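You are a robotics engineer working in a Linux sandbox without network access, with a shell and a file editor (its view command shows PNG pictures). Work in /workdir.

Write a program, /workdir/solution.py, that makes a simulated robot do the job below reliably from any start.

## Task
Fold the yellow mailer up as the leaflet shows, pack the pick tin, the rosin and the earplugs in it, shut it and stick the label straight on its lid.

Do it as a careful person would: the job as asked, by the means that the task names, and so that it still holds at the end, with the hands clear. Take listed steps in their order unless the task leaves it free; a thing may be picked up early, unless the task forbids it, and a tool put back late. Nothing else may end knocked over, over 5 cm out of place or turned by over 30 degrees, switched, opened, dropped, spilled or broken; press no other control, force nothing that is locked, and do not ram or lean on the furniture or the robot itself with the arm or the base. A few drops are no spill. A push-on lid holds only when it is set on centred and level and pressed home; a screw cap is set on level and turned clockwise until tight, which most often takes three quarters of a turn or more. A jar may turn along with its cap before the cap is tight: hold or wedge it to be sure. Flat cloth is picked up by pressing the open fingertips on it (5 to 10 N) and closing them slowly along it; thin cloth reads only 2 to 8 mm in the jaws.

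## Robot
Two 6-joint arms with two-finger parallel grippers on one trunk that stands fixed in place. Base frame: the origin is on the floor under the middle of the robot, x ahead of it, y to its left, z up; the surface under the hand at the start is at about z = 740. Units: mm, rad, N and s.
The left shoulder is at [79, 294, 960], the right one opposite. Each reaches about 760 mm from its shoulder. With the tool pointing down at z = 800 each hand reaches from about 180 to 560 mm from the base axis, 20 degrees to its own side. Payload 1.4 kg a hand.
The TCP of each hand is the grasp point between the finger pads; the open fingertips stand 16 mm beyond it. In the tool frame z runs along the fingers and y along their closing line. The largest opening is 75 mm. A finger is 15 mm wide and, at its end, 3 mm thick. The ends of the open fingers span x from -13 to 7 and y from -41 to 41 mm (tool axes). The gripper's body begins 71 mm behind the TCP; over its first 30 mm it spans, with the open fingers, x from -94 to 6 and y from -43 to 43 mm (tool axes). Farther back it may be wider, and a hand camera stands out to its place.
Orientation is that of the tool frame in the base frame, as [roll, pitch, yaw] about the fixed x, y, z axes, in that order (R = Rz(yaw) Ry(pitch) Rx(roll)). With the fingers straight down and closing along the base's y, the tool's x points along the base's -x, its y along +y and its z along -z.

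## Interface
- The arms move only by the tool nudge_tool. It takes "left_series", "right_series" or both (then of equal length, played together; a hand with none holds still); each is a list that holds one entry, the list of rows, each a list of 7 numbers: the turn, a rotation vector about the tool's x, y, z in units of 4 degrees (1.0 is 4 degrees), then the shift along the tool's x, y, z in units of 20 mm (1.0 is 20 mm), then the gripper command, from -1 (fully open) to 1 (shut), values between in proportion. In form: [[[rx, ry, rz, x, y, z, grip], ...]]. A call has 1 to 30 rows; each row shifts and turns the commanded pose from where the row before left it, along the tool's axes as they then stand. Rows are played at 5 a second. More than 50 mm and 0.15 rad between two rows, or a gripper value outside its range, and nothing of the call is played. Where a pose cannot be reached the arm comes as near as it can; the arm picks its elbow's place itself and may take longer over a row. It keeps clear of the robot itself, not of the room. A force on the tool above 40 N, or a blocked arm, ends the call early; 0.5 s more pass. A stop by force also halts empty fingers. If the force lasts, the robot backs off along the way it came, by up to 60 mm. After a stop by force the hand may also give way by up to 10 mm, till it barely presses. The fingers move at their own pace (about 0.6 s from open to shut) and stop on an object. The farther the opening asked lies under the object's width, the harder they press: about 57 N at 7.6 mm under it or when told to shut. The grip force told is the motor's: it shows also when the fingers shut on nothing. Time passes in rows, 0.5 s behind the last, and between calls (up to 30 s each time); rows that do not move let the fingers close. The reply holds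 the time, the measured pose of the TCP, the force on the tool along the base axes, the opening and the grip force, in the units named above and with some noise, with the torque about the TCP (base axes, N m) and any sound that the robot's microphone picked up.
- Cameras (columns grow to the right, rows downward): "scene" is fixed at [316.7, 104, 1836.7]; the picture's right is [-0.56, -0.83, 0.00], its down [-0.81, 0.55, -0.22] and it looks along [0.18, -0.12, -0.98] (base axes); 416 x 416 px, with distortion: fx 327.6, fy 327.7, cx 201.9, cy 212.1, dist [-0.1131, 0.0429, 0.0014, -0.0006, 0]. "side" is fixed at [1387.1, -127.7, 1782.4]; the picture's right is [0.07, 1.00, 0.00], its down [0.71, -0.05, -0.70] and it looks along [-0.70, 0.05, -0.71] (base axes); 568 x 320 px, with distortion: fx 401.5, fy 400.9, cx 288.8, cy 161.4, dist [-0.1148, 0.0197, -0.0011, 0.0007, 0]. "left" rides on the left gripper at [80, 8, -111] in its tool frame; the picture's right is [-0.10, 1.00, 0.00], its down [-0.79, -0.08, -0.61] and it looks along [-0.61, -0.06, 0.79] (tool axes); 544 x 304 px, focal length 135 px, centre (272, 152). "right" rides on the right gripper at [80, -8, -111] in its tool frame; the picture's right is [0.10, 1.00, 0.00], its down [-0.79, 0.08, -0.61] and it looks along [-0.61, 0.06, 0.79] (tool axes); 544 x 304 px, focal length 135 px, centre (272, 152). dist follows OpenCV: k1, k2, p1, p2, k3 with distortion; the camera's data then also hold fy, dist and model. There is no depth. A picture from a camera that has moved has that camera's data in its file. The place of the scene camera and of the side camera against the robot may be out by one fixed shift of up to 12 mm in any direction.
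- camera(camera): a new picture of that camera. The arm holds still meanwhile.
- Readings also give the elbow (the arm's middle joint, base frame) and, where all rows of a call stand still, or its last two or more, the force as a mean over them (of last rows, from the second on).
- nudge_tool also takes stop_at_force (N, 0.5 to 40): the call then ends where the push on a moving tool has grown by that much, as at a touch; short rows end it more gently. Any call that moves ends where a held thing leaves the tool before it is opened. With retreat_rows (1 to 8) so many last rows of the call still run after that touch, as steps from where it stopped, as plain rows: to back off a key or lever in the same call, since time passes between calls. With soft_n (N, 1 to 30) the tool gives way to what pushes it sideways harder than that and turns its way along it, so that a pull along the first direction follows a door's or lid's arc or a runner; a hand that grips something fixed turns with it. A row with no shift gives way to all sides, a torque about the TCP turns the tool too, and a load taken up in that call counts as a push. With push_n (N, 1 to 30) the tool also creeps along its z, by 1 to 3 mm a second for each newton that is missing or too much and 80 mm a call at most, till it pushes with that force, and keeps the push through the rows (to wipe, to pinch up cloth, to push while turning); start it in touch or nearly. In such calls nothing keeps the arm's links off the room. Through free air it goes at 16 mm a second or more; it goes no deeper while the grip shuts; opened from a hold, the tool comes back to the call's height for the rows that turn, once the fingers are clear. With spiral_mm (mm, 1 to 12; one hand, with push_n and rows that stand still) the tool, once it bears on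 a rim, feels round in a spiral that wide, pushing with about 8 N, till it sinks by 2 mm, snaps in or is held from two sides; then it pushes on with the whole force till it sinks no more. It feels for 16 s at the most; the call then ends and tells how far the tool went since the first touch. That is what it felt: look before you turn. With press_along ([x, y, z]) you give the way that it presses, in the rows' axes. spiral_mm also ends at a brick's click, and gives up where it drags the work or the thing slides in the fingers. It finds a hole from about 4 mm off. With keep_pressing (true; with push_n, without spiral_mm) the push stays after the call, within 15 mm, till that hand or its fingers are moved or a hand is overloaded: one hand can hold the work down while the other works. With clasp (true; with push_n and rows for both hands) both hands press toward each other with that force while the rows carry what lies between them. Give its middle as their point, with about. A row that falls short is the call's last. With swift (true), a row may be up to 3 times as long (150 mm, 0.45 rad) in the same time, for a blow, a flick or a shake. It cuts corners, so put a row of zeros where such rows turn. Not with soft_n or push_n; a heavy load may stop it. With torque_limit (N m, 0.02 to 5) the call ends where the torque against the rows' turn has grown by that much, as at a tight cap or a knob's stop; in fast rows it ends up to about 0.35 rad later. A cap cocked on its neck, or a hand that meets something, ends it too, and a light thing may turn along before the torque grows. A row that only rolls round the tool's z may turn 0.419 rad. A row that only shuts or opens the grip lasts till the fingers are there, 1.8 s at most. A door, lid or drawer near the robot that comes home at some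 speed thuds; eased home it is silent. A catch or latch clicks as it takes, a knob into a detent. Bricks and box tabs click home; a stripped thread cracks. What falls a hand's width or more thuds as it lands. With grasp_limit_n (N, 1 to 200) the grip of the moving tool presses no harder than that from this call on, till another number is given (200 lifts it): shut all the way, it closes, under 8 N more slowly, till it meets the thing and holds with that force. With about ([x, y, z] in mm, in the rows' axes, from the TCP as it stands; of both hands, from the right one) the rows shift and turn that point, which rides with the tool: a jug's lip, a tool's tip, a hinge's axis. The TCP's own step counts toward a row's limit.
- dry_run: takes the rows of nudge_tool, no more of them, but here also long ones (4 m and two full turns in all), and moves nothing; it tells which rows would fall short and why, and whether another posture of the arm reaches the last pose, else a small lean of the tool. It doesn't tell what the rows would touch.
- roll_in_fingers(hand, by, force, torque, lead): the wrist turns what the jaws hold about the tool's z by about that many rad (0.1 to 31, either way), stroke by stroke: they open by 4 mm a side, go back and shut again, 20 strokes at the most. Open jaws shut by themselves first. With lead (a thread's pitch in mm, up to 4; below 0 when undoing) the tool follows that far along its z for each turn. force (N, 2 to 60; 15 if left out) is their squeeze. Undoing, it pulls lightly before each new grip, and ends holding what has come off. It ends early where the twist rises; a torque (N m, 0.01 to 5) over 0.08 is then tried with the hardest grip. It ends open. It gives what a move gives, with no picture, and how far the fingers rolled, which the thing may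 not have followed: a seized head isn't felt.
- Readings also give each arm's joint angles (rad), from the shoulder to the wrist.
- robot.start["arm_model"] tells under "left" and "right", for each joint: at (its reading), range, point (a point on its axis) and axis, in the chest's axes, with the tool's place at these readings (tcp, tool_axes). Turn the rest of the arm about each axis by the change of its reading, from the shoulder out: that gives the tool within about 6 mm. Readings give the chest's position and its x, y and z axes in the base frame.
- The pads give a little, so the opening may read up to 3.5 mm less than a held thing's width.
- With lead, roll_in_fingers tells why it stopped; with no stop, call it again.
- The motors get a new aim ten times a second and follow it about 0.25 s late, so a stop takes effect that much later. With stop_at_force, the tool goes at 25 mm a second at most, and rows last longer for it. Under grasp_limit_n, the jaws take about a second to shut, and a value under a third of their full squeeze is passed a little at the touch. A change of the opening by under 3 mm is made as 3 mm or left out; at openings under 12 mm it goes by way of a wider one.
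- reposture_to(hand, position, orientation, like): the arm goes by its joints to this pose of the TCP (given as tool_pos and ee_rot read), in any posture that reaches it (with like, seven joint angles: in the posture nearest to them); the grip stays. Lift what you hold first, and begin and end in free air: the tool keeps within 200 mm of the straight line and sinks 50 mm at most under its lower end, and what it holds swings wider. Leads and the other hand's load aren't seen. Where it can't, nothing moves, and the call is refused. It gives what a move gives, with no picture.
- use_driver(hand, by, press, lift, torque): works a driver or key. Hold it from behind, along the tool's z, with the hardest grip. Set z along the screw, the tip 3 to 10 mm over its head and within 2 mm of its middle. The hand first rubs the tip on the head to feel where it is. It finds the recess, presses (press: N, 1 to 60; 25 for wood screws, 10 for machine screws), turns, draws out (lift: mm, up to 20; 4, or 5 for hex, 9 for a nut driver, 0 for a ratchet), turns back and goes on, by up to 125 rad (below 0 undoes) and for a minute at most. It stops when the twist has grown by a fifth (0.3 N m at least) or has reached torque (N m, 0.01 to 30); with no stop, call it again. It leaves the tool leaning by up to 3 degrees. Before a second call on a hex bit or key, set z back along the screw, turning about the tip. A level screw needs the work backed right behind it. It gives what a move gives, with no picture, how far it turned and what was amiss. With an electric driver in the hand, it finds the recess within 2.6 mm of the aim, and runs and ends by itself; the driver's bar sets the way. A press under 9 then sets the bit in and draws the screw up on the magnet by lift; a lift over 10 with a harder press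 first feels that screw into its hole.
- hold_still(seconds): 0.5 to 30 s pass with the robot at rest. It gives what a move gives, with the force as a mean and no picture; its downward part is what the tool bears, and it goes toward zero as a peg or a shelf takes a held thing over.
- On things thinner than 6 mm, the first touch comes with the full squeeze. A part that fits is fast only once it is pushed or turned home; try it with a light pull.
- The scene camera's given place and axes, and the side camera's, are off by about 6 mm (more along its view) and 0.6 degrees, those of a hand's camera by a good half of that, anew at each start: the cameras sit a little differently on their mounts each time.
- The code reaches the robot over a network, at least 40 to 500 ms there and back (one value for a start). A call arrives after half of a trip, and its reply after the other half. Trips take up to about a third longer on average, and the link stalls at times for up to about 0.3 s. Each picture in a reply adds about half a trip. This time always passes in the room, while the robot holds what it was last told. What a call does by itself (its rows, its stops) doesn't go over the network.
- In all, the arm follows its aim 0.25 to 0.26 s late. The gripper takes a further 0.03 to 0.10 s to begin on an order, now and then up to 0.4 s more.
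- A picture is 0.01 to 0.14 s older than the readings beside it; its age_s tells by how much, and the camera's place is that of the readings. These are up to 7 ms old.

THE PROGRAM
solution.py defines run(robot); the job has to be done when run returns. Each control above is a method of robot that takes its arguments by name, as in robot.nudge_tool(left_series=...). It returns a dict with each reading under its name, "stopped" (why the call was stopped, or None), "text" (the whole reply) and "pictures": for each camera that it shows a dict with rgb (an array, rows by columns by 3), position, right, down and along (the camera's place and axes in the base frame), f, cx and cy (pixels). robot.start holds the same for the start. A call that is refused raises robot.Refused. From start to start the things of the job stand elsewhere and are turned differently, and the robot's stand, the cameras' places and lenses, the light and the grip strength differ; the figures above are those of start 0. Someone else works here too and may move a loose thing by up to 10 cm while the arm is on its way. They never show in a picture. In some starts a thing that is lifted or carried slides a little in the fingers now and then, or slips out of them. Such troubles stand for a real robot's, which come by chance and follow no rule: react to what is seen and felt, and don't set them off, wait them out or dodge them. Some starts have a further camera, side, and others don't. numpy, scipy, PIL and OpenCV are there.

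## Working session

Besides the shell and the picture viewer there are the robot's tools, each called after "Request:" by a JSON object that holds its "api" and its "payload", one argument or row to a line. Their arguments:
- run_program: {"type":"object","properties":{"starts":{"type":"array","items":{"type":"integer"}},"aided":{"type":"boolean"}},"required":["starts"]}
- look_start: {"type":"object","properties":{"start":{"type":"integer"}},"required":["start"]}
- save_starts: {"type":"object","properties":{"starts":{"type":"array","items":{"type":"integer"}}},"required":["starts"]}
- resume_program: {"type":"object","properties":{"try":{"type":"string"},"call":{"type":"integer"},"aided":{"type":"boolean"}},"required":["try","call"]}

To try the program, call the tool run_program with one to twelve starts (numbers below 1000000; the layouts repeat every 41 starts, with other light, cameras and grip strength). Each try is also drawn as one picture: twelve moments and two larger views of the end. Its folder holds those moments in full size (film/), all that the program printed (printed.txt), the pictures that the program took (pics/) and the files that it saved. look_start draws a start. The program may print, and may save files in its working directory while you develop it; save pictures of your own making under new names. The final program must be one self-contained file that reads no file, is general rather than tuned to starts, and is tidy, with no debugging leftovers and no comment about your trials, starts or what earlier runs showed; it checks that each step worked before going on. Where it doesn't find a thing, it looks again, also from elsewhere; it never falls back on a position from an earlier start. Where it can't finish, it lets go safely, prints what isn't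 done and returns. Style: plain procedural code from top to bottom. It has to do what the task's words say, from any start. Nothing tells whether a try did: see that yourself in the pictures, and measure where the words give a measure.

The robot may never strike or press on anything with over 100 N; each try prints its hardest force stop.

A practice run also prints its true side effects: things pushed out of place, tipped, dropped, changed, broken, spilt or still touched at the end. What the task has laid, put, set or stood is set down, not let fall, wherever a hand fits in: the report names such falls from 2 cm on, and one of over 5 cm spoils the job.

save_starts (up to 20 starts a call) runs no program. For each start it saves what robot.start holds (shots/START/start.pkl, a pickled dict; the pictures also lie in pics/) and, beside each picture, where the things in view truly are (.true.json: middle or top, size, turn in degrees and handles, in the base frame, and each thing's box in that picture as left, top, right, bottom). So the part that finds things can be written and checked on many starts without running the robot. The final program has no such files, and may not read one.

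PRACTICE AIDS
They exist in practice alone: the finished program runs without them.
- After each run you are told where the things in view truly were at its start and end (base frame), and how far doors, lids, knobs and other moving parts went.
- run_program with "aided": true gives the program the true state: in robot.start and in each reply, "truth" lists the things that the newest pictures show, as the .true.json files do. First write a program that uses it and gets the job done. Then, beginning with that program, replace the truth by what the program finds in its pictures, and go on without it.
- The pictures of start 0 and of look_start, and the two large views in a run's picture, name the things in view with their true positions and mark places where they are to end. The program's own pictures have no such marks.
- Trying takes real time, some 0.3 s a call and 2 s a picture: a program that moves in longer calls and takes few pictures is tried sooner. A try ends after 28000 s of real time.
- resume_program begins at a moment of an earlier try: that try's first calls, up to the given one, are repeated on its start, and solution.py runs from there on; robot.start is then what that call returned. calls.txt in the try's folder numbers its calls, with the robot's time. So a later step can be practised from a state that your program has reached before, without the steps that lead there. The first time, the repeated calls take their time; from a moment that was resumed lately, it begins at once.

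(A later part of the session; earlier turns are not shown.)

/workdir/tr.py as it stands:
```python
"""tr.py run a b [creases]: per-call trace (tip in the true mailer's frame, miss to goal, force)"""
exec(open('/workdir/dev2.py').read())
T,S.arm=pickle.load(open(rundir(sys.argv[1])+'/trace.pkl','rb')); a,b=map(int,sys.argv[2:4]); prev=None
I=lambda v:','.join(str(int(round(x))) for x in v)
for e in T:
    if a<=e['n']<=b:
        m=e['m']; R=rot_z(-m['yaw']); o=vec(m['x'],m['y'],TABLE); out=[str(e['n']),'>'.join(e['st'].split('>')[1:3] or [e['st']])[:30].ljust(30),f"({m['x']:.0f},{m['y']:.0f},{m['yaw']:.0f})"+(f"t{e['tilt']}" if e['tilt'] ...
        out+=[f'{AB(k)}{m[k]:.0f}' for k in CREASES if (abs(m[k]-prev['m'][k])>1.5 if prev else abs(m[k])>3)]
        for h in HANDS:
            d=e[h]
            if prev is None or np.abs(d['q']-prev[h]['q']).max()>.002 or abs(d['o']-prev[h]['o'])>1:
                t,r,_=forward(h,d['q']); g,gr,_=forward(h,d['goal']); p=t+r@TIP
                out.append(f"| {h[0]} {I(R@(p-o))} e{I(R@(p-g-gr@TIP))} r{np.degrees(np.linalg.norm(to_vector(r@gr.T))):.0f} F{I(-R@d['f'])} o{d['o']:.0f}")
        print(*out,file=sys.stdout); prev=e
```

```bash
cd /workdir; python o2.py 085 - 1 8; python o2.py 085 pack_items 3 12 2 10 17 29
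```

```text
## 1 cal [403.4, -84.2, -26.4] off [12.4, 6.8] 0.6 
@36 surveyed saw label [384.0, -369.0] yaw -11 err [0.1, -3.0] 0.9 saw rosin [483.0, 345.0] yaw 65 err [-2.8, 3.1] 0.4 saw earplugs [368.0, 353.0] yaw 78 err [-6.1, 3.4] 0.0 saw pick tin [282.0, 285.0] yaw -71 err [-5.1, 0.1] 0.4 (403,-84,-26.4)  [0.9] 
@103 back (409,2,4.6)  [0.8] (398,21,10.6)  [0.8] (389,22,14.6)  [0.8] (389,22,14.6) LBE46 [0.7] (381,17,11.6) LBE10 back82 LW-18 [0.8] 
@211 front (393,25,17.6)  [0.7] (393,25,17.6) RFE46 [0.7] (402,27,15.6) RFE0 front84 [0.8] 
@268 left back ear (390,25,2.6)  [0.8] (390,25,2.6) back66 LBE83 [0.8] 
@299 right back ear (390,25,2.6) RBE85 [0.8] 
@314 left front ear (390,25,2.6) front79 LFE84 [0.8] 
@329 right front ear (390,25,2.6) RFE90 [0.8] 
@344 straightening back (389,26,2.6) back82 [0.8] 
@357 left side (390,26,2.6) LI53 [0.8] @382  (390,26,2.6) LI36 LO47 [0.8] @403  (407,23,-1.4) front14 back0 LFE52 LBE77 LO91 LI-84 LR44 [0.3 0.9 LR-44 LI+90] @456  (406,22,-1.4) front19 LFE57 LO110 LR52 LI-69 [0.8 LFE-8 LR-52 LI+72] @503  (406,21,-1.4)  [0.8 LFE-8 LR-52 LI+70] @550  (406,20,-0.4)  [0.8 LFE-8 LR-52 LI+70] @597  (406,19,-0.4)  [0.8 LFE-8 LR-52 LI+68] @644  (406,18,-0.4)  [0.8 LFE-8 LR-52 LI+72] FAILED GiveUp('folding the left side') fold_sides:30>achieve:78>achieve:93 end call 691 t 1428 real 3272 cpu 59 
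## 8 cal [463.1, -132.2, -26.0] off [4.1, -7.2] -1.0 
@36 surveyed saw label [479.0, -541.0] yaw 17 err [2.5, -2.7] 0.3 saw rosin [579.0, 244.0] yaw 81 err [-6.0, 2.0] 0.6 saw earplugs [491.0, 210.0] yaw 86 err [-2.3, 1.7] -0.9 saw pick tin [368.0, 211.0] yaw -77 err [-8.5, 0.2] 0.3 (463,-132,-26.0)  [0.8] 
@107 back (435,-15,-0.0)  [0.8 y+3] (396,-1,13.0)  [0.8] (397,0,13.0) LBE46 [0.7] (384,-3,11.0) LBE9 back82 LW-15 [0.6 LW+9] 
@206 front (399,-1,16.0)  [0.6 LW+9] (400,-2,16.0) RFE47 [0.6 LW+9] ! 257 a79>raise_wall:277  ["right hand out of reach, row 1 (row 1: the arm can't take that pose from this posture; short by 0.0 mm and 0.07 rad)"] (409,-0,16.0) RFE0 front84 [0.8] 
@265 left back ear (398,-1,3.0)  [0.7 x-3] (402,-0,1.0)  [0.7 x-3] (399,-1,1.0) back66 LBE82 [0.6] 
@315 right back ear (399,-1,1.0) front77 RBE89 [0.7 y+3] 
@330 left front ear (401,-0,1.0) LFE87 [0.7] 
@345 right front ear ! 350 a79>fold_ear:314>bend_over:292 stopped in row 5 (right hand): the force on the tool passed its limit at 48 N (the reading [] (398,2,1.0)  [0.7] @360  (396,3,1.0) RFE94 [0.7] 
@375 straightening back (394,4,2.0) back82 [0.7] 
@388 left side (394,4,2.0) LI52 [0.7] @414  (395,5,1.0) LI42 LO44 [0.7] @436  ! 475 a79>fold_side:410>latch:390 stopped in row 6 (right hand): the force on the tool passed its limit at 40 N (the reading [] (399,-3,2.0) front83 LO51 LI71 LR41 [0.7] @486  ! 500 a79>fold_side:410>latch:391  click, click (399,-3,2.0) front88 back87 LBE90 LO90 LR86 LI94 [0.7 LBE-8] 
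@511 right side (399,-0,2.0) RI57 [0.8 y+3 LBE-8] @537  (399,1,2.0) RI33 RO50 [0.8 y+3 LBE-8 RI+9] @557  ! 571 a79>fold_side:410>latch:391  click, click (401,-0,2.0) RFE90 RO90 RI95 RR84 [0.8 LBE-8 RI-7] 
@582 packing pick tin saw pick tin [322.0, 357.0] yaw -59 err [-11.6, 2.8] 0.5 (402,-0,3.0)  [0.8 LBE-8 RI-7] in box pick tin [10.3, -24.8, 11.0] tilt 0 seen True 
@611 packing rosin saw rosin [543.0, 357.0] yaw 81 err [-7.8, 3.8] 0.5 (402,-0,3.0)  [0.8 LBE-8 RI-7] in box rosin [12.3, 33.2, 11.0] tilt 0 seen True 
@639 packing earplugs saw earplugs [427.0, 360.0] yaw 87 err [-8.0, 3.1] -0.1 (402,-0,3.0)  [0.8 LBE-8 RI-7] in box earplugs [7.6, -20.6, 28.0] tilt 0 seen True rosin [12.0, 33.0, 11.0] yaw -1.0 tilt 0; earplugs [8.0, -21.0, 28.0] yaw -2.0 tilt 0; pick tin [10.0, -29.0, 11.0] yaw 2.0 tilt 0; label [47.0, -542.0, 75.0] yaw 14.0 tilt 0 
@665 left wing (401,-0,3.0) LW93 [0.8 LBE-8 RI-7] 
@686 right wing (400,-0,3.0) RW91 [0.8 LBE-8 RI-7] 
@707 shutting lid (388,-3,6.0) lid91 tuck88 [0.9 y+4 lid-6 tuck+8 LBE-8 RR+6 RI-7] rosin [10.0, 34.0, 11.0] yaw -1.0 tilt 0; earplugs [8.0, -22.0, 28.0] yaw -2.0 tilt 0; pick tin [8.0, -30.0, 11.0] yaw 1.0 tilt 0; label [32.0, -542.0, 75.0] yaw 11.0 tilt 0 
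@755 sticking label on (385,-28,24.0)  [0.9 y+3 tuck+8 LBE-8 RR+6 RI-7] saw label [479.0, -541.0] yaw 17 err [2.0, -2.5] 0.2 (386,-30,23.0) lid80 tuck98 [0.9 y+4 LBE-8 RR+6 RI-7] rosin [11.0, 34.0, 11.0] yaw -1.0 tilt 0; earplugs [8.0, -22.0, 28.0] yaw -2.0 tilt 0; pick tin [8.0, -31.0, 11.0] yaw 1.0 tilt 0; label [1.0, -17.0, 86.0] yaw 0.0 tilt 9 end call 813 t 1690 real 3578 cpu 56 
## 10 
@524 packing pick tin saw pick tin [318.0, 366.0] yaw -44 err [-16.1, 8.6] 0.5 (400,2,3.9)  [0.7 x+3 LFE-14 LBE+14 LR+8 LI-8 RR-12] in box pick tin [9.6, -27.9, 11.0] tilt 0 seen True 
@553 packing rosin saw rosin [543.0, 360.0] yaw -67 err [-8.2, 13.6] 0.0 (401,2,2.9)  [0.7 x+3 LFE-14 LBE+14 LR+8 LI-8 RR-12] in box rosin [12.2, 31.2, 11.0] tilt 0 seen True 
@581 packing earplugs saw earplugs [443.0, 366.0] yaw -74 err [-11.3, 11.4] -0.0 (402,2,2.9)  [0.7 LFE-14 LBE+14 LR+8 LI-8 RR-12] in box earplugs [18.4, -23.3, 28.0] tilt 0 seen True rosin [11.0, 31.0, 11.0] yaw -1.0 tilt 0; earplugs [18.0, -23.0, 28.0] yaw -2.0 tilt 0; pick tin [10.0, -31.0, 11.0] yaw 0.0 tilt 0; label [-102.0, -429.0, 75.0] yaw 30.0 tilt 0 
@606 left wing (399,0,3.9) LW98 [0.7 LFE-14 LBE+14 LR+9 LI-8 RR-12] 
@627 right wing (398,-1,3.9) RW97 [0.7 LFE-14 LBE+14 LR+9 LI-8 RR-12] 
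@648 shutting lid MSG shutting the lid: the tuck flap has slipped (438,-12,6.9) lid73 tuck103 [0.7 x+3 lid+36 tuck-25 LFE-14 LBE+14 LR+9 LI-8 RR-12] rosin [12.0, 31.0, 11.0] yaw -1.0 tilt 0; earplugs [16.0, -29.0, 28.0] yaw -2.0 tilt 0; pick tin [8.0, -34.0, 11.0] yaw -1.0 tilt 0; label [-166.0, -403.0, 75.0] yaw 26.0 tilt 0 
@695 sticking label on (375,-33,25.9) lid91 tuck88 [0.8 x+4 lid+23 tuck-11 LFE-14 LBE+14 LR+9 LI-8 RR-12] saw label [321.0, -436.0] yaw 33 err [-0.6, -4.5] 0.4 (375,-33,24.9)  [0.8 x+3 lid+25 tuck-11 LFE-14 LBE+14 LR+9 LI-8 RR-12] rosin [13.0, 29.0, 11.0] yaw -1.0 tilt 0; earplugs [17.0, -31.0, 28.0] yaw -1.0 tilt 0; pick tin [10.0, -37.0, 11.0] yaw 0.0 tilt 0; label [1.0, -21.0, 75.0] yaw 1.0 tilt 2 end call 757 t 1715 real 3560 cpu 87 
## 12 
@503 packing pick tin saw pick tin [325.0, 389.0] yaw 81 err [-3.9, 3.5] -0.8 ! 514 a79>pack:101>travel:123 stopped in row 10 (left hand): the held thing left the tool; the commanded pose is now the thud (389,29,0.1)  [0.8 front-13 LI-7] @527  saw pick tin [371.0, 238.0] yaw 42 err [-2.5, 1.9] -0.5 (389,29,0.1)  [0.8 front-13 LI-7] in box pick tin [3.5, -28.1, 11.0] tilt 0 seen True 
@558 packing rosin saw rosin [538.0, 389.0] yaw -88 err [-0.5, 4.4] -0.6 (389,29,0.1)  [0.8 front-13 LI-7] in box rosin [11.6, 36.8, 11.0] tilt 0 seen True 
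@579 packing earplugs saw earplugs [444.0, 387.0] yaw 83 err [0.3, 2.9] -0.4 (389,29,0.1)  [0.8 front-13 LI-7] in box earplugs [14.6, -20.3, 28.0] tilt 0 seen True rosin [12.0, 37.0, 11.0] yaw -1.0 tilt 0; earplugs [15.0, -20.0, 28.0] yaw -1.0 tilt 0; pick tin [4.0, -28.0, 11.0] yaw 0.0 tilt 0; label [-42.0, -395.0, 75.0] yaw -13.0 tilt 0 
@604 left wing (389,28,0.1) LW93 [0.8 front-13 LI-7] 
@624 right wing (386,29,0.1) RW94 [0.8 front-12 LI-7] 
@642 shutting lid (381,21,5.1) lid91 tuck88 [0.9 lid-6 tuck+8 LI-7] rosin [14.0, 40.0, 11.0] yaw -3.0 tilt 0; earplugs [15.0, -21.0, 28.0] yaw 0.0 tilt 0; pick tin [3.0, -29.0, 11.0] yaw 1.0 tilt 0; label [-68.0, -382.0, 75.0] yaw -18.0 tilt 0 
@688 sticking label on (382,-25,24.1)  [0.9 tuck+8 LI-7] saw label [342.0, -369.0] yaw -13 err [-5.9, -3.1] 0.0 (381,-25,23.1)  [0.9 tuck+6 LI-7] rosin [13.0, 40.0, 11.0] yaw -2.0 tilt 0; earplugs [16.0, -20.0, 28.0] yaw 1.0 tilt 0; pick tin [4.0, -29.0, 11.0] yaw 2.0 tilt 0; label [3.0, -24.0, 77.0] yaw 0.0 tilt 1 end call 750 t 1541 real 3243 cpu 56 
## 17 
@591 packing pick tin saw pick tin [330.0, 363.0] yaw -89 err [-3.6, 9.2] -1.0 (398,-2,0.1)  [0.8 y+4 LBE-7 LI-10 RI-14] in box pick tin [10.0, -22.0, 11.0] tilt 0 seen True 
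@619 packing rosin saw rosin [542.0, 358.0] yaw 38 err [-3.2, 8.7] 0.4 (398,-2,0.1)  [0.8 y+5 LBE-7 LI-10 RI-14] in box rosin [7.0, 40.0, 11.0] tilt 0 seen True 
@646 packing earplugs saw earplugs [441.0, 360.0] yaw -89 err [-1.6, 9.0] -0.4 (398,-2,0.1)  [0.8 y+4 LBE-7 LI-10 RI-14] in box earplugs [17.0, -16.0, 28.0] tilt 0 seen True rosin [7.0, 40.0, 11.0] yaw -1.0 tilt 0; earplugs [17.0, -16.0, 28.0] yaw -2.0 tilt 0; pick tin [10.0, -22.0, 11.0] yaw -1.0 tilt 0; label [-21.0, -404.0, 75.0] yaw 2.0 tilt 0 
@674 left wing (396,-2,0.1) LW87 [0.8 y+3 LBE-7 LI-10 RI-14] 
@695 right wing (394,-2,0.1) RW96 [0.8 y+3 LBE-7 LI-10 RI-14] 
@714 shutting lid (418,-15,3.1) lid92 tuck88 [0.8 y+5 tuck+8 LBE-7 LI-10 RI-14] rosin [6.0, 39.0, 11.0] yaw -2.0 tilt 0; earplugs [15.0, -20.0, 28.0] yaw -3.0 tilt 0; pick tin [8.0, -25.0, 11.0] yaw -2.0 tilt 0; label [-61.0, -388.0, 75.0] yaw -1.0 tilt 0 
@764 sticking label on (386,-31,21.1)  [0.8 y+4 tuck+8 LBE-7 LI-10 RI-14] saw label [376.0, -410.0] yaw 2 err [-1.9, -4.0] -0.3 (386,-31,21.1)  [0.8 y+4 tuck+8 LBE-7 LI-10 RI-14] rosin [7.0, 38.0, 11.0] yaw -2.0 tilt 0; earplugs [16.0, -21.0, 28.0] yaw -3.0 tilt 0; pick tin [8.0, -27.0, 11.0] yaw -2.0 tilt 0; label [0.0, -14.0, 75.0] yaw -1.0 tilt 2 end call 826 t 1524 real 3515 cpu 65 
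## 2 
@496 packing pick tin saw pick tin [322.0, 383.0] yaw 85 err [-0.4, 3.5] -0.4 (396,20,6.0)  [0.9 RI-10] in box pick tin [2.0, -28.4, 11.0] tilt 0 seen True 
@527 packing rosin saw rosin [536.0, 388.0] yaw 41 err [3.4, 1.9] -0.4 (396,20,6.0)  [0.9 RI-10] in box rosin [5.5, 33.6, 11.0] tilt 0 seen True 
@553 packing earplugs saw earplugs [424.0, 386.0] yaw -77 err [1.6, 3.2] -1.1 (396,20,6.0)  [0.9 RI-10] in box earplugs [13.8, -21.6, 28.0] tilt 0 seen True rosin [6.0, 34.0, 11.0] yaw 0.0 tilt 0; earplugs [14.0, -22.0, 28.0] yaw -1.0 tilt 0; pick tin [2.0, -28.0, 11.0] yaw 0.0 tilt 0; label [-13.0, -387.0, 75.0] yaw -13.0 tilt 0 
@581 left wing (395,19,6.0) LW95 [0.9 RI-10] 
@600 right wing (395,18,6.0) RW91 [0.9 RI-10] 
@620 shutting lid MSG shutting the lid: the tuck flap has slipped (421,9,7.0) lid72 tuck103 [0.9 x+3 tuck-7 RI-10] @668  (421,9,7.0) lid91 tuck88 [0.9 x+3 lid-6 tuck+7 RI-10] rosin [4.0, 33.0, 11.0] yaw 0.0 tilt 0; earplugs [11.0, -27.0, 28.0] yaw -1.0 tilt 0; pick tin [1.0, -33.0, 11.0] yaw -1.0 tilt 0; label [-44.0, -372.0, 75.0] yaw -14.0 tilt 0 
@679 sticking label on (381,-28,27.0)  [0.9 tuck+7 RI-10] saw label [421.0, -369.0] yaw -7 err [-1.1, -2.4] -0.4 (381,-28,27.0)  [0.9 tuck+8 RI-10] rosin [4.0, 33.0, 11.0] yaw 0.0 tilt 0; earplugs [11.0, -27.0, 28.0] yaw -1.0 tilt 0; pick tin [1.0, -33.0, 11.0] yaw 0.0 tilt 0; label [-2.0, -25.0, 75.0] yaw 0.0 tilt 2 end call 741 t 1543 real 3333 cpu 53 
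## 29 
@486 packing pick tin saw pick tin [318.0, 354.0] yaw -81 err [1.5, 4.7] -0.1 MSG packing the pick tin: the pick tin is not in the fingers (396,-6,5.7)  [0.8 front-7 LI-10 RR-8] @510  saw pick tin [331.0, 349.0] yaw 82 err [1.0, 4.8] -0.5 (396,-6,5.7)  [0.8 front-7 LI-10 RR-8] in box pick tin [4.7, -26.5, 11.0] tilt 0 seen True 
@535 packing rosin saw rosin [531.0, 356.0] yaw -9 err [4.7, 3.4] -1.0 (396,-6,5.7)  [0.8 x+3 front-8 LI-10 RR-8] in box rosin [13.3, 37.0, 11.0] tilt 0 seen True 
@559 packing earplugs saw earplugs [426.0, 359.0] yaw -54 err [3.1, 4.1] -0.4 (396,-6,5.7)  [0.8 front-7 LI-10 RR-8] in box earplugs [16.4, -19.5, 28.0] tilt 0 seen True rosin [13.0, 37.0, 11.0] yaw -1.0 tilt 0; earplugs [16.0, -20.0, 28.0] yaw -2.0 tilt 0; pick tin [6.0, -27.0, 11.0] yaw 0.0 tilt 0; label [16.0, -420.0, 75.0] yaw -9.0 tilt 0 
@585 left wing (394,-6,5.7) LW91 [0.8 front-6 LI-10 RR-8] 
@604 right wing (393,-7,5.7) RW92 [0.8 front-6 LI-10 RR-8] 
@624 shutting lid (400,-13,7.7) lid91 tuck88 [0.9 y+3 lid-6 tuck+8 LI-10 RR-8] rosin [10.0, 38.0, 11.0] yaw 0.0 tilt 0; earplugs [15.0, -21.0, 28.0] yaw -1.0 tilt 0; pick tin [3.0, -28.0, 11.0] yaw 0.0 tilt 0; label [-1.0, -413.0, 75.0] yaw -11.0 tilt 0 
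@668 sticking label on (382,-28,20.7)  [0.9 x+3 tuck+8 LI-10 RR-8] saw label [450.0, -428.0] yaw -4 err [-4.5, -5.0] -0.8 (382,-28,19.7)  [0.9 x+3 y+3 tuck+8 LI-10 RR-8] rosin [10.0, 38.0, 11.0] yaw 0.0 tilt 0; earplugs [15.0, -21.0, 28.0] yaw -1.0 tilt 0; pick tin [3.0, -28.0, 11.0] yaw 1.0 tilt 0; label [-2.0, -21.0, 75.0] yaw 0.0 tilt 2 end call 727 t 1380 real 2960 cpu 52 
## 3 
@528 packing pick tin saw pick tin [318.0, 358.0] yaw -53 err [-7.8, 1.2] 0.4 (398,-1,3.0)  [0.8 RI-9] in box pick tin [3.1, -27.1, 11.0] tilt 0 seen True 
@557 packing rosin saw rosin [533.0, 359.0] yaw 24 err [-3.3, 3.1] -0.4 (399,-1,3.0)  [0.7 RI-9] in box rosin [3.2, 33.9, 11.0] tilt 0 seen True 
@584 packing earplugs saw earplugs [432.0, 357.0] yaw -79 err [-4.3, 3.1] -0.6 MSG packing the earplugs: the earplugs is not in the fingers (399,-1,3.0)  [0.8 RI-9] @610  FAILED GiveUp('the earplugs was not found') pack_items:37>achieve:78>achieve:90>a79>marked:77><lambda>:37>pack:97>pick_up:61>seek_item:61>seek:73>seek:56 end call 622 t 1227 real 2567 cpu 48 
```

```bash
cd /workdir; python tr.py 085_start1 403 425 | cut -c1-220; python tr.py 085_start8 436 480 | cut -c1-220
```

```text
404 fold_side:408>hold_bottom:301  (390,26,3) front79 back81 LFE84 LBE83 LW-18 LO47 LI36 RFE90 RBE85 | l 7,216,158 e-1,3,-2 r1 F-1,1,-1 o75 | r -9,-34,40 e-4,0,-1 r0 F0,0,-1 o0
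405 fold_side:408>hold_bottom:301  (390,26,3) | r -8,-34,14 e-3,0,-1 r0 F1,0,-2 o0
406 fold_side:408>hold_bottom:301  (390,26,3) | r -11,-37,8 e-6,-3,2 r1 F0,2,-18 o0
407 fold_side:409>roll_side:370    (390,26,3) LO41 LI38 | l -37,179,92 e-1,1,-2 r1 F0,0,-2 o54 | r -11,-37,7 e-6,-3,2 r1 F1,2,-18 o0
408 fold_side:409>roll_side:371    (396,22,-1) LR-3 LI40 | l 4,142,65 e6,11,4 r2 F5,-8,-7 o55 | r -12,-37,7 e-3,-6,2 r1 F1,3,-17 o0
409 fold_side:409>roll_side:372    (397,22,-1) LFE88 LBE88 LO86 LR-7 LI-13 | l 5,100,89 e5,5,12 r3 F0,-1,0 o54 | r -11,-35,9 e-1,-5,4 r1 F0,1,-6 o0
410 fold_side:409>roll_side:372    (397,22,-1) LFE93 LBE93 LO91 LI-19 | l 5,93,89 e5,-2,12 r3 F3,-4,0 o54 | r -12,-37,7 e-2,-6,2 r1 F2,3,-18 o0
411 fold_side:409>roll_side:374    (404,19,-4) front49 back48 LFE161 LBE160 LO122 LR9 | l 9,47,71 e21,-51,47 r13 F14,-1,-25 o39 | r -13,-36,7 e2,-7,2 r1 F0,3,-18 o0
412 fold_side:410>latch:386        (404,19,-4) front39 back38 LFE156 LBE155 LO128 LR11 LI-33 | l 8,46,63 e21,-61,45 r15 F12,0,-28 o38
413 fold_side:410>latch:387        (404,19,-4) front33 back32 LFE151 LBE149 LO130 LI-37 | l 8,45,62 e21,-61,43 r15 F13,-1,-27 o37
414 fold_side:410>latch:388        (404,19,-4) front28 back25 LFE148 LBE146 LO133 LI-42 | l 8,46,60 e20,-61,41 r15 F13,0,-25 o37
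415 fold_side:410>latch:390        (404,19,-4) front16 back14 LFE145 LO138 LI-50 | l 9,48,60 e22,-60,41 r14 F14,-2,-22 o35 | r -13,-36,7 e2,-7,2 r1 F0,3,-20 o0
416 fold_side:410>latch:391        (404,19,-4) front-0 back-0 LFE94 LBE93 LO144 LR66 LI-121 | l 1,59,39 e14,-49,21 r12 F9,-1,-30 o35
417 fold_side:410>latch:390        (404,19,-4) LO146 LR56 LI-112 | l 7,54,46 e20,-55,27 r13 F8,0,-15 o34
418 fold_side:410>latch:391        (404,19,-4) LO149 LR65 LI-124 | l 1,58,34 e14,-51,15 r12 F5,1,-25 o35
419 fold_side:410>latch:390        (404,19,-4) LO147 LI-122 | l 6,54,44 e20,-55,25 r13 F10,-1,-15 o34 | r -13,-36,7 e3,-8,2 r1 F-1,5,-18 o0
420 fold_side:410>latch:391        (404,19,-4) | l 0,58,36 e14,-51,17 r12 F6,-2,-27 o35
421 fold_side:410>latch:390        (404,19,-4) LO146 LR71 | l 6,54,46 e20,-55,27 r13 F9,-3,-14 o34 | r -13,-36,7 e3,-8,2 r0 F-1,6,-17 o0
422 fold_side:410>latch:391        (404,19,-4) LR73 LI-127 | l 1,58,37 e14,-51,19 r12 F9,-5,-30 o35 | r -12,-36,7 e3,-8,2 r0 F-1,5,-17 o0
423 fold_side:410>latch:390        (406,19,-3) LR79 LI-129 | l 5,56,46 e19,-54,28 r13 F8,-3,-15 o34 | r -13,-36,8 e5,-8,2 r1 F-1,7,-18 o0
424 fold_side:410>latch:391        (406,19,-3) | l 2,58,40 e15,-52,21 r12 F10,-7,-32 o35
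425 fold_side:410>latch:390        (407,19,-3) LO144 LR86 LI-133 | l 6,57,48 e20,-54,29 r12 F10,-5,-18 o34 | r -13,-36,8 e6,-7,2 r1 F-1,8,-17 o0
437 fold_side:408>hold_bottom:301  (395,5,1) front79 back81 LFE87 LBE82 LW-15 LO44 LI42 RFE94 RBE89 | l -4,216,158 e-5,2,-2 r2 F0,1,-1 o75 | r -13,-33,33 e-8,1,-8 r2 F0,0,-2 o0
438 fold_side:408>hold_bottom:301  (395,5,1) | r -14,-33,8 e-9,1,-8 r2 F1,0,-2 o0
439 fold_side:408>hold_bottom:301  (395,5,1) | r -15,-34,5 e-10,-1,-1 r2 F0,3,-21 o0
440 fold_side:409>roll_side:370    (395,5,1) LI46 | l -44,184,87 e-6,3,-5 r2 F0,-1,-2 o54 | r -15,-35,5 e-10,-1,-1 r2 F-1,2,-21 o0
441 fold_side:409>roll_side:371    (395,5,1) LO66 LR7 LI84 | l 14,132,62 e1,3,3 r1 F1,-2,-3 o54 | r -15,-34,5 e-10,-1,-1 r2 F0,3,-21 o0
442 fold_side:409>roll_side:372    (395,5,1) LFE90 LBE90 LO90 LR2 LI54 | l 14,93,80 e0,2,3 r1 F1,-2,1 o54 | r -16,-35,4 e-11,-1,-1 r2 F0,3,-20 o0
443 fold_side:409>roll_side:374    (396,5,1) LR34 LI124 | l 23,92,38 e10,0,14 r3 F4,-3,-11 o26 | r -15,-33,7 e-9,1,2 r2 F0,3,-21 o0
444 fold_side:409>roll_side:374    (396,5,1) | l 22,90,38 e9,-2,13 r3 F2,-3,-8 o26 | r -15,-35,5 e-9,-2,-1 r2 F3,2,-18 o0
445 fold_side:410>latch:386        (396,5,1) LR38 | l 25,94,37 e12,-7,18 r4 F0,1,1 o24 | r -15,-32,7 e-9,1,2 r2 F1,0,-3 o0
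446 fold_side:410>latch:386        (396,5,1) LR41 | l 24,94,28 e11,-6,9 r3 F2,0,-13 o24 | r -15,-35,5 e-9,-2,-1 r2 F0,1,-18 o0
447 fold_side:410>latch:387        (396,5,1) LR49 LI125 | l 24,99,27 e11,-2,8 r3 F2,0,-13 o13 | r -15,-34,5 e-9,-1,0 r2 F0,1,-19 o0
448 fold_side:410>latch:388        (396,5,1) LI122 | l 23,98,26 e10,-2,8 r3 F1,-1,-14 o15 | r -15,-35,5 e-9,-2,-1 r2 F0,1,-18 o0
449 fold_side:410>latch:390        (396,5,1) LR53 | l 23,98,27 e10,-4,8 r2 F1,-2,-5 o14
450 fold_side:410>latch:391        (396,5,1) LR55 | l 17,102,19 e4,0,1 r1 F1,-2,-26 o14
451 fold_side:410>latch:390        (396,5,1) | l 25,99,26 e12,-3,8 r3 F-1,-1,-1 o14 | r -15,-32,8 e-8,1,3 r2 F1,0,-1 o0
452 fold_side:410>latch:390        (396,5,1) | l 24,100,26 e11,-3,7 r2 F0,-2,-6 o14 | r -15,-34,5 e-9,-1,0 r2 F2,2,-19 o0
453 fold_side:410>latch:391        (396,5,1) LR62 LI116 | l 18,103,19 e5,1,0 r1 F1,-2,-26 o14
454 fold_side:410>latch:390        (396,5,1) | l 23,101,26 e10,-2,7 r2 F-1,-2,-4 o14
455 fold_side:410>latch:391        (396,5,1) LR66 LI114 | l 18,103,20 e5,0,1 r1 F0,-1,-26 o14
456 fold_side:410>latch:390        (396,5,1) | l 23,102,25 e10,-2,6 r2 F0,-3,-5 o15
457 fold_side:410>latch:391        (396,5,1) | l 19,104,20 e6,0,1 r1 F0,-3,-26 o15
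458 fold_side:410>latch:390        (396,5,1) | l 23,102,25 e10,-2,6 r3 F3,-8,-7 o16 | r -15,-35,5 e-9,-2,-1 r2 F2,2,-19 o0
459 fold_side:410>latch:391        (396,5,1) | l 18,105,19 e5,1,1 r2 F0,-6,-27 o16 | r -14,-34,5 e-8,-1,0 r2 F1,2,-16 o0
460 fold_side:410>latch:390        (396,5,1) | l 23,103,25 e10,-2,6 r3 F5,-11,-8 o17 | r -15,-35,5 e-8,-1,-1 r2 F2,3,-20 o0
461 fold_side:410>latch:391        (396,5,1) | l 19,104,19 e6,-1,1 r2 F1,-9,-28 o17
462 fold_side:410>latch:386        (396,5,1) LR66 LI100 | l 21,95,24 e8,-6,5 r2 F1,3,-16 o24
463 fold_side:410>latch:387        (396,5,1) LR70 LI110 | l 20,101,24 e7,0,5 r1 F3,0,-17 o8 | r -15,-34,5 e-9,-1,-1 r2 F2,2,-17 o0
464 fold_side:410>latch:388        (396,5,1) LI105 | l 21,99,23 e8,-2,4 r1 F2,-1,-16 o13
465 fold_side:410>latch:390        (396,5,1) LR68 LI108 | l 20,98,24 e7,-3,5 r2 F2,-3,-8 o13
466 fold_side:410>latch:391        (396,5,1) | l 14,101,17 e1,0,-2 r0 F1,-3,-27 o13
467 fold_side:410>latch:390        (396,5,1) LFE90 LBE90 | l 20,100,24 e7,-3,5 r1 F1,-2,-7 o15
468 fold_side:410>latch:391        (396,5,1) | l 15,103,18 e2,1,-1 r0 F0,-2,-26 o16
469 fold_side:410>latch:390        (396,5,1) | l 21,100,25 e8,-3,6 r2 F1,-2,-7 o15
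470 fold_side:410>latch:391        (396,5,1) LR72 LI108 | l 14,104,17 e1,1,-2 r0 F0,-4,-26 o13
471 fold_side:410>latch:390        (396,5,1) | l 20,101,24 e7,-2,6 r3 F2,-6,-6 o14
472 fold_side:410>latch:391        (396,5,1) | l 16,103,19 e3,-1,0 r2 F1,-6,-26 o14
473 fold_side:410>latch:390        (396,5,1) | l 20,101,24 e7,-3,6 r4 F8,-14,-11 o14 | r -14,-36,5 e-8,-2,-1 r2 F1,3,-21 o0
474 fold_side:410>latch:391        (396,4,1) | l 16,104,18 e3,-2,0 r3 F7,-15,-29 o14 | r -14,-35,5 e-8,-3,-1 r2 F1,2,-18 o0
475 fold_side:410>latch:390        (400,-5,2) LR64 LI114 | l 21,100,27 e11,-15,8 r9 F0,0,0 o14 | r -17,-25,8 e-5,-2,3 r1 F-1,0,1 o0
476 fold_side:410>latch:390        (399,-3,2) | l 20,101,26 e-2,4,-1 r1 F0,0,-1 o14 | r -17,-29,5 e-6,-5,0 r1 F1,3,-14 o0
477 fold_side:410>latch:399        (399,-3,2) | l 16,104,26 e5,-5,5 r2 F-2,3,2 o14 | r -17,-29,5 e-7,-4,-1 r2 F1,3,-16 o0
478 fold_side:410>latch:400        (399,-3,2) LR59 LI105 | l 13,110,24 e2,1,4 r2 F-1,2,1 o60
479 fold_side:410>latch:401        (399,-3,2) LFE87 LBE82 LO51 LR41 LI71 | l 9,113,112 e-3,4,-1 r3 F0,0,2 o60
480 fold_side:417>let_go:59        (399,-3,2) | r -16,-27,8 e1,2,3 r0 F-2,2,-3 o0
```

```bash
cd /workdir; python tr.py 085_start8 345 352 | cut -c1-220;  python tr.py 085_start8 708 752 | cut -c1-200; python tr.py 085_start8 783 812 | cut -c1-200
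```

```text
346 fold_ear:313>hold_bottom:301   (401,-0,1) front79 back69 LFE87 LBE82 LW-15 RFE5 RBE89 | l 8,34,37 e-3,0,-3 r1 F1,-1,-1 o0 | r -12,-215,141 e-5,-2,-19 r0 F-2,0,0 o75
347 fold_ear:313>hold_bottom:301   (401,-0,1) | l 11,34,14 e-1,0,-1 r1 F0,0,-1 o0
348 fold_ear:313>hold_bottom:301   (401,-0,1) | l 3,39,4 e-9,5,-2 r2 F2,-1,-23 o0
349 fold_ear:314>bend_over:291     (401,-0,1) | r -112,-171,18 e-11,-2,-20 r1 F-1,0,-1 o0
350 fold_ear:314>bend_over:292     (401,-1,1) | l 7,36,8 e-3,1,3 r1 F-1,0,0 o0 | r -89,-154,9 e-8,-15,-2 r3 F0,0,-1 o0
351 fold_ear:314>bend_over:292     (401,-1,1) | l 2,41,3 e-9,6,-2 r2 F2,-2,-24 o0
352 withdraw:72                    (401,-1,1) | r -88,-155,10 e2,-1,1 r1 F1,1,-1 o14
708 shut_lid:96>fold_tuck:64       (400,-0,3) front89 back90 LFE90 LBE90 LW93 LO90 LR85 LI94 RFE90 RBE90 RW91 RO90 RR84 RI96 | l 10,215,158 e-1,-2,-2 r1 F-1,0,0 o75 | r 61,-108,244 e0,1,-4 r1 F4,-2,-1
709 shut_lid:96>fold_tuck:64       (400,-0,3) | r 60,-96,241 e-1,0,-5 r1 F-2,2,0 o45
710 shut_lid:96>fold_tuck:64       (400,-0,3) | r 58,-97,247 e-2,0,1 r1 F-2,1,0 o45
711 shut_lid:96>fold_tuck:64       (400,-0,3) | l 10,215,157 e-2,-2,-3 r1 F-2,0,0 o75
712 shut_lid:96>fold_tuck:64       (400,-0,3) | r 58,-97,247 e-2,-1,2 r1 F-2,2,1 o45
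713 shut_lid:96>fold_tuck:64       (400,-0,3) | l 10,215,158 e-1,-2,-2 r1 F-2,0,0 o75 | r 58,-59,236 e-2,0,-1 r1 F-3,0,1 o45
714 shut_lid:96>fold_tuck:64       (400,-0,3) | r 58,-59,235 e-2,0,-2 r1 F-2,1,0 o2
715 shut_lid:96>fold_tuck:65       (399,-1,3) lid4 tuck9 | r 40,-59,233 e-2,0,-3 r3 F-1,1,-3 o2
716 shut_lid:96>fold_tuck:65       (399,-1,4) lid7 tuck24 | r 20,-59,227 e-4,0,-2 r3 F-1,0,-4 o2
717 shut_lid:96>fold_tuck:65       (398,-1,4) tuck41 | r 8,-60,217 e-3,-1,-3 r2 F1,1,-6 o2
718 shut_lid:96>fold_tuck:65       (398,-1,4) tuck59 | r 0,-60,205 e0,-1,-2 r2 F1,1,-5 o2
719 shut_lid:96>fold_tuck:65       (399,-1,4) lid10 tuck75 | r -10,-59,191 e-2,0,-1 r1 F0,1,-6 o2
720 shut_lid:96>fold_tuck:65       (399,-1,4) tuck93 | r -10,-59,175 e-1,-1,-2 r1 F1,-1,-5 o2
721 shut_lid:96>fold_tuck:65       (399,-1,4) | r -10,-60,175 e0,-1,-2 r1 F1,1,-3 o2
722 shut_lid:96>fold_tuck:65       (399,-1,4) | r -10,-60,175 e0,-1,-2 r1 F1,0,-5 o2
724 shut_lid:96>fold_tuck:68       (399,-1,4) | l 20,6,210 e-1,1,-7 r1 F2,-2,1 o75 | r -10,-60,175 e0,-1,-2 r1 F1,0,-4 o2
725 shut_lid:96>fold_tuck:69       (399,-1,4) | l 24,6,187 e-1,1,-6 r1 F0,0,-1 o75
726 shut_lid:96>fold_tuck:70       (399,-1,4) | l 24,6,187 e-1,1,-6 r1 F1,-1,2 o75
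727 shut_lid:96>fold_tuck:70       (399,-1,4) | l 26,5,195 e1,-1,2 r0 F-1,0,1 o75
728 shut_lid:96>fold_tuck:71       (399,-1,4) | l 21,5,183 e3,-1,-2 r1 F-1,0,-4 o55 | r -11,-59,174 e-1,-1,-3 r0 F0,1,-3 o3
730 shut_lid:96>fold_tuck:73       (402,-1,4) lid12 | l 18,6,183 e4,0,-2 r1 F0,0,-3 o55 | r -15,-58,181 e-2,0,1 r1 F2,1,-2 o21
731 shut_lid:96>fold_tuck:74       (402,-1,4) | l 18,6,183 e3,0,-2 r1 F0,0,-3 o55 | r -29,-116,176 e-3,1,0 r0 F-1,-1,2 o21
732 shut_lid:96>fold_tuck:75       (402,-1,4) | l 18,6,182 e4,0,-2 r1 F-1,0,-3 o55 | r -22,-210,160 e-2,0,0 r1 F1,2,1 o75
734 shut_lid:96>fold_tuck:77       (402,-1,4) lid10 tuck101 | l 16,10,176 e1,4,-7 r1 F1,0,-3 o55 | r -22,-210,161 e-1,0,1 r1 F0,0,1 o75
735 shut_lid:96>fold_tuck:77       (402,-1,4) tuck112 | l 16,11,163 e0,5,-15 r2 F2,0,-4 o55
736 shut_lid:96>fold_tuck:77       (402,-1,4) tuck117 | l 17,11,161 e1,5,-13 r2 F0,0,-3 o50 | r -22,-210,161 e-2,0,1 r1 F1,2,2 o75
737 shut_lid:96>fold_tuck:77       (402,-1,4) tuck123 | l 18,11,156 e1,5,-12 r2 F1,-1,-5 o46 | r -22,-210,161 e-2,1,1 r1 F1,0,1 o75
738 shut_lid:96>fold_tuck:77       (400,-1,5) lid9 tuck134 | l 25,11,151 e5,5,-12 r2 F-1,0,-4 o42 | r -23,-210,161 e-1,1,1 r1 F0,0,1 o75
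739 shut_lid:96>fold_tuck:77       (400,-1,5) | l 24,10,150 e4,5,-13 r2 F0,1,-4 o42
741 shut_lid:97                    (394,-2,5) lid44 tuck139 | l -9,4,113 e11,0,9 r3 F0,-2,-6 o42 | r -17,-209,162 e-1,1,2 r1 F1,0,1 o75
742 shut_lid:99                    (394,-2,5) lid50 | l -12,3,107 e10,-1,10 r3 F0,-1,-5 o42
743 shut_lid:99                    (394,-2,5) lid55 | l -14,3,100 e8,-1,8 r3 F2,-2,-6 o42 | r -17,-209,162 e-1,1,2 r1 F-1,0,0 o75
744 shut_lid:99                    (394,-2,5) lid60 tuck137 | l -16,4,95 e5,-1,4 r2 F1,-1,-5 o42 | r -17,-209,162 e-1,1,2 r1 F0,0,1 o75
746 shut_lid:104                   (388,-3,6) lid65 tuck106 | l -29,4,99 e11,-1,0 r2 F0,-1,-3 o74
748 shut_lid:107                   (388,-3,6) lid91 tuck88 | l -45,5,73 e-1,0,-4 r0 F0,0,-13 o74 | r -14,-208,163 e0,2,3 r1 F0,0,1 o75
749 shut_lid:109                   (388,-3,6) | l -45,5,73 e-1,0,-4 r0 F0,0,-13 o74
750 shut_lid:110                   (388,-3,6) | l -7,4,134 e0,-1,-3 r0 F0,0,1 o74 | r -13,-208,164 e0,2,4 r1 F0,0,1 o75
751 attempt:79><lambda             (388,-3,6) | l 31,216,159 e2,-1,-1 r0 F0,0,1 o74
752 attempt:79><lambda             (388,-3,6) | l 31,216,159 e2,-1,-1 r0 F1,0,1 o74 | r -19,-209,160 e-3,1,0 r1 F-2,-1,1 o75
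784 stick_label:67>lay_label:46    (385,-28,24) front89 back91 lid91 tuck88 LFE90 LBE90 LW93 LO90 LR85 LI94 RFE90 RBE90 RW91 RO90 RR84 RI96 | l 82,199,158 e1,2,-2 r1 F-1,1,0 o75 | r -4,-17,175 e-3,0,0
785 stick_label:67>lay_label:47    (385,-28,24) | r -6,-17,140 e-5,1,-5 r1 F-1,0,-1 o0
786 stick_label:67>lay_label:48    (385,-28,24) | r -3,-18,143 e-3,-1,-3 r1 F1,1,0 o0
787 stick_label:67>lay_label:48    (385,-28,24) | r -1,-17,146 e0,0,0 r0 F0,0,1 o0
789 stick_label:67>lay_label:50    (385,-27,23) lid90 tuck90 | l 78,200,158 e0,3,-2 r1 F0,1,0 o75 | r -26,-18,88 e0,1,1 r1 F0,1,-3 o0
791 stick_label:67>lay_label:53    (385,-27,23) | l 29,-9,109 e-1,1,-5 r1 F1,-3,0 o0
792 stick_label:67>lay_label:53    (385,-27,23) | l 28,-9,84 e-2,0,-4 r1 F0,0,-2 o0 | r -27,-18,88 e-1,1,1 r1 F0,2,-2 o0
793 stick_label:67>lay_label:53    (385,-28,23) lid91 tuck88 | l 28,-6,80 e-3,2,1 r1 F2,-6,-19 o0 | r -27,-18,85 e-1,0,-1 r0 F-3,-1,1 o0
794 stick_label:67>lay_label:54    (385,-28,23) | l 27,-7,80 e-3,2,1 r1 F2,-5,-19 o0 | r -22,-19,88 e-5,-1,-6 r1 F1,0,1 o24
795 stick_label:67>lay_label:55    (385,-28,23) | r -78,-18,95 e-2,0,0 r1 F-2,-1,0 o24
796 stick_label:67>lay_label:56    (385,-28,23) | r -85,-195,157 e-2,1,-3 r1 F2,-1,1 o24
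797 stick_label:67>lay_label:57    (386,-30,23) | l 28,-9,83 e1,-5,5 r1 F-1,0,-1 o0
798 stick_label:67>lay_label:57    (386,-30,23) lid80 tuck98 | l 27,-7,109 e0,-2,-4 r0 F0,0,1 o0
799 stick_label:67>lay_label:59    (386,-30,23) | l 2,-20,107 e0,-1,-5 r1 F1,-4,0 o0 | r -84,-193,157 e-2,0,-3 r1 F2,-2,0 o24
800 stick_label:67>lay_label:59    (386,-30,23) lid86 tuck94 | l 2,-20,88 e-1,-1,0 r0 F0,-1,-2 o0
801 stick_label:67>lay_label:59    (386,-30,23) lid91 tuck88 | l 1,-18,80 e-2,1,2 r0 F1,-3,-16 o0 | r -85,-193,157 e-2,0,-3 r1 F1,-1,1 o24
802 stick_label:67>lay_label:60    (386,-30,23) | l 1,-20,82 e1,-2,5 r0 F0,0,-5 o0
803 stick_label:67>lay_label:60    (386,-30,23) lid81 tuck98 | l 1,-19,109 e1,-1,-3 r0 F-1,-1,1 o0
804 stick_label:67>lay_label:59    (386,-30,23) | l -29,-20,109 e-1,0,-3 r0 F-1,3,1 o0 | r -84,-193,158 e-1,0,-2 r1 F2,0,1 o24
805 stick_label:67>lay_label:59    (386,-30,23) lid88 tuck92 | l -29,-20,87 e-2,0,0 r0 F0,0,-2 o0 | r -84,-193,157 e-1,0,-3 r1 F1,0,0 o24
806 stick_label:67>lay_label:59    (386,-30,23) lid91 tuck88 | l -30,-19,79 e-2,1,2 r0 F0,-2,-16 o0
807 stick_label:67>lay_label:60    (386,-30,23) | l -29,-20,80 e0,-1,3 r0 F0,-2,-6 o0
808 stick_label:67>lay_label:60    (386,-30,23) lid80 tuck98 | l -29,-21,106 e1,-2,-7 r0 F0,0,1 o0
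809 attempt:79><lambda             (386,-30,23) | l 85,202,156 e1,-1,-4 r1 F-1,2,-1 o75 | r -83,-193,158 e-1,0,-2 r1 F2,-1,0 o24
810 attempt:79><lambda             (386,-30,23) | l 85,202,155 e0,0,-5 r1 F-1,1,0 o75 | r -84,-194,158 e-2,-1,-2 r1 F2,-1,1 o75
```

```bash
cd /workdir; python tr.py 085_start2 626 662 | cut -c1-200; python tr.py 085_start10 665 692 | cut -c1-200
```

```text
626 shut_lid:96>fold_tuck:64       (395,18,6) front89 back90 LFE90 LBE90 LW95 LO90 LR87 LI93 RFE90 RBE90 RW91 RO90 RR82 RI97 | l 22,216,158 e-2,2,-2 r1 F-2,0,0 o75 | r 62,-60,235 e0,2,-3 r1 F-2,1,1 o4
627 shut_lid:96>fold_tuck:64       (395,18,6) | r 61,-60,235 e-1,3,-2 r1 F-2,1,0 o2
628 shut_lid:96>fold_tuck:65       (395,17,7) lid3 tuck11 | r 41,-60,233 e-2,2,-3 r2 F-2,0,-3 o2
629 shut_lid:96>fold_tuck:65       (394,17,7) lid5 tuck26 | r 25,-60,226 e-3,2,-3 r2 F0,1,-5 o2
630 shut_lid:96>fold_tuck:65       (395,17,7) tuck43 | r 10,-59,216 e-2,2,-3 r2 F1,1,-4 o2
631 shut_lid:96>fold_tuck:65       (395,17,7) tuck60 | r 0,-59,203 e-1,2,-3 r2 F1,1,-6 o2
632 shut_lid:96>fold_tuck:65       (395,18,7) tuck77 | r -7,-61,189 e-1,1,-3 r1 F1,-1,-6 o2
633 shut_lid:96>fold_tuck:65       (396,18,7) tuck94 | l 24,215,158 e-2,2,-2 r1 F0,0,0 o75 | r -9,-61,175 e0,1,-2 r1 F0,0,-4 o2
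634 shut_lid:96>fold_tuck:65       (396,18,7)
635 shut_lid:96>fold_tuck:65       (396,18,7)
637 shut_lid:96>fold_tuck:68       (396,18,7) | l 25,2,213 e1,0,-5 r1 F1,-1,2 o75 | r -9,-61,175 e0,1,-2 r1 F1,0,-4 o2
638 shut_lid:96>fold_tuck:69       (396,18,7) | l 29,3,187 e-1,1,-6 r1 F1,0,-1 o75
639 shut_lid:96>fold_tuck:70       (396,18,7) | l 29,1,188 e0,0,-5 r1 F-1,1,0 o75
640 shut_lid:96>fold_tuck:70       (396,18,7) | l 28,1,193 e-1,0,0 r0 F-2,1,1 o75 | r -9,-61,175 e0,1,-2 r1 F0,1,-4 o2
641 shut_lid:96>fold_tuck:71       (396,18,6) | l 23,4,182 e2,2,-3 r0 F-2,1,-5 o55 | r -8,-61,174 e0,1,-3 r0 F0,0,-3 o2
643 shut_lid:96>fold_tuck:73       (397,18,7) RW94 | l 23,5,181 e3,3,-3 r1 F-1,1,-4 o55 | r -11,-61,181 e-3,1,1 r2 F2,1,-2 o22
644 shut_lid:96>fold_tuck:74       (397,18,7) RW91 | l 22,4,181 e2,3,-3 r1 F0,0,-3 o55 | r -23,-119,174 e-2,1,-3 r1 F-2,-1,2 o22
645 shut_lid:96>fold_tuck:75       (397,18,7) | l 22,5,180 e2,3,-4 r1 F-1,1,-4 o55 | r -24,-212,159 e2,2,-1 r1 F-1,0,1 o75
647 shut_lid:96>fold_tuck:77       (397,18,7) tuck102 | l 22,7,174 e1,6,-8 r2 F1,0,-4 o55 | r -25,-212,159 e1,1,-1 r0 F0,0,1 o75
648 shut_lid:96>fold_tuck:77       (397,18,7) tuck115 | l 19,10,159 e-3,8,-19 r3 F2,-1,-4 o55
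649 shut_lid:96>fold_tuck:77       (398,18,7) lid12 | l 17,9,159 e-3,7,-14 r3 F1,-2,-7 o50
650 shut_lid:96>fold_tuck:77       (402,16,7) lid15 | l 13,9,160 e-4,5,-8 r2 F0,2,-1 o46 | r -29,-209,159 e2,2,-1 r0 F-1,0,0 o75
651 shut_lid:96>fold_tuck:77       (402,16,7) | l 15,10,159 e-2,6,-9 r2 F1,-1,-9 o45 | r -30,-211,159 e0,0,-1 r0 F1,1,2 o75
652 shut_lid:96>fold_tuck:77       (405,16,7) lid17 | l 13,9,159 e-3,5,-5 r2 F4,-2,-8 o42
653 shut_lid:96>fold_tuck:77       (406,15,7) | l 14,10,159 e-1,5,-4 r1 F4,-1,-8 o42
655 shut_lid:97                    (413,11,7) lid24 | l 1,8,155 e30,1,50 r23 F0,0,-1 o42 | r -41,-204,160 e0,0,0 r0 F0,1,0 o75
656 shut_lid:97                    (422,8,8) lid63 tuck109 | l -38,9,106 e0,-2,2 r1 F1,1,-4 o41 | r -52,-200,163 e1,0,3 r1 F-1,1,0 o75
657 shut_lid:99                    (422,8,8) lid69 | l -41,11,96 e-1,-1,-1 r1 F2,0,-5 o41
658 shut_lid:99                    (423,8,7) lid73 tuck105 | l -43,10,91 e-2,-2,0 r1 F1,0,-5 o41
659 shut_lid:99                    (423,8,7)
661 withdraw:72                    (423,8,8) tuck103 | l -38,9,96 e4,-1,5 r2 F1,-1,-5 o55
662 withdraw:74                    (421,9,7) | l -54,43,130 e0,2,-1 r1 F0,2,1 o55 | r -48,-202,163 e1,0,3 r1 F-1,0,1 o75
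665 shut_lid:96>fold_tuck:68       (399,-2,5) front90 back90 lid12 tuck94 LFE90 LBE90 LW98 LO90 LR81 LI98 RFE90 RBE90 RW97 RO90 RR94 RI86 | l 24,11,214 e-1,0,-4 r1 F2,-1,1 o75 | r -5,-60,180 e0,-1,3 r
666 shut_lid:96>fold_tuck:69       (399,-2,5) | l 27,10,188 e-2,-1,-5 r1 F-1,0,-1 o75
667 shut_lid:96>fold_tuck:70       (399,-2,5) | l 30,11,190 e0,1,-3 r1 F0,0,0 o75
668 shut_lid:96>fold_tuck:70       (399,-2,5) | l 29,10,192 e-1,0,-1 r1 F0,1,1 o75
669 shut_lid:96>fold_tuck:71       (399,-2,5) | l 24,10,185 e3,-1,0 r0 F-2,1,-4 o55 | r -5,-60,179 e0,-1,2 r3 F1,2,-6 o2
671 shut_lid:96>fold_tuck:73       (403,-1,6) RW102 | l 21,10,184 e3,1,-1 r1 F-1,1,-4 o55 | r -10,-58,187 e1,-4,8 r3 F3,2,-4 o21
672 shut_lid:96>fold_tuck:74       (403,-1,6) RW97 | r -24,-111,174 e-2,2,-2 r1 F-2,0,0 o22
673 shut_lid:96>fold_tuck:75       (403,-1,6) | l 20,10,183 e2,0,-1 r1 F0,1,-3 o55 | r -24,-205,156 e2,1,-4 r0 F1,1,1 o75
675 shut_lid:96>fold_tuck:77       (403,-1,6) tuck98 | l 19,12,179 e1,3,-4 r1 F0,1,-5 o55
676 shut_lid:96>fold_tuck:77       (403,0,6) lid16 tuck111 | l 16,14,165 e-3,5,-12 r3 F1,1,-4 o55
677 shut_lid:96>fold_tuck:77       (403,0,6) tuck114 | l 14,14,161 e-5,5,-12 r3 F2,1,-6 o50
678 shut_lid:96>fold_tuck:77       (406,-1,6) lid19 | l 11,14,160 e-6,5,-9 r3 F0,0,-7 o45 | r -27,-204,156 e2,2,-4 r0 F0,0,0 o75
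679 shut_lid:96>fold_tuck:77       (411,-2,6) | l 9,15,159 e-5,3,-4 r2 F3,0,-7 o44 | r -31,-202,157 e3,2,-3 r0 F0,0,2 o75
680 shut_lid:96>fold_tuck:77       (415,-2,6) | l 10,14,159 e0,2,-4 r1 F3,-1,-7 o43
682 shut_lid:97                    (435,-12,7) lid66 tuck106 | l -40,10,106 e-3,-5,2 r1 F0,0,-4 o42 | r -58,-189,157 e3,2,-3 r0 F0,0,1 o75
683 shut_lid:99                    (435,-11,7) lid72 | l -43,9,98 e-4,-5,1 r1 F0,1,-4 o42
684 shut_lid:99                    (439,-13,7) tuck103 | l -45,9,99 e-2,-8,8 r2 F0,0,0 o42 | r -61,-187,157 e3,2,-3 r0 F0,0,0 o75
685 shut_lid:99                    (439,-12,7) | l -46,10,97 e-2,-6,6 r2 F0,1,-3 o42 | r -62,-191,162 e2,0,2 r1 F-1,0,1 o75
686 shut_lid:99                    (439,-12,7)
688 withdraw:72                    (439,-12,7) | l -44,9,99 e2,-1,2 r1 F0,1,-5 o55
689 withdraw:74                    (438,-12,7) | l -60,44,130 e0,1,-2 r1 F-2,2,0 o56
690 withdraw:72                    (438,-12,7)
691 attempt:79><lambda             (438,-12,7) | l 15,219,157 e-3,2,-3 r1 F1,-1,0 o74 | r -61,-191,163 e1,0,1 r0 F-1,0,0 o75
692 attempt:79><lambda             (438,-12,7) | l 16,219,157 e-3,2,-3 r1 F2,-1,0 o74 | r -34,-209,159 e0,1,-1 r0 F2,0,1 o75
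```

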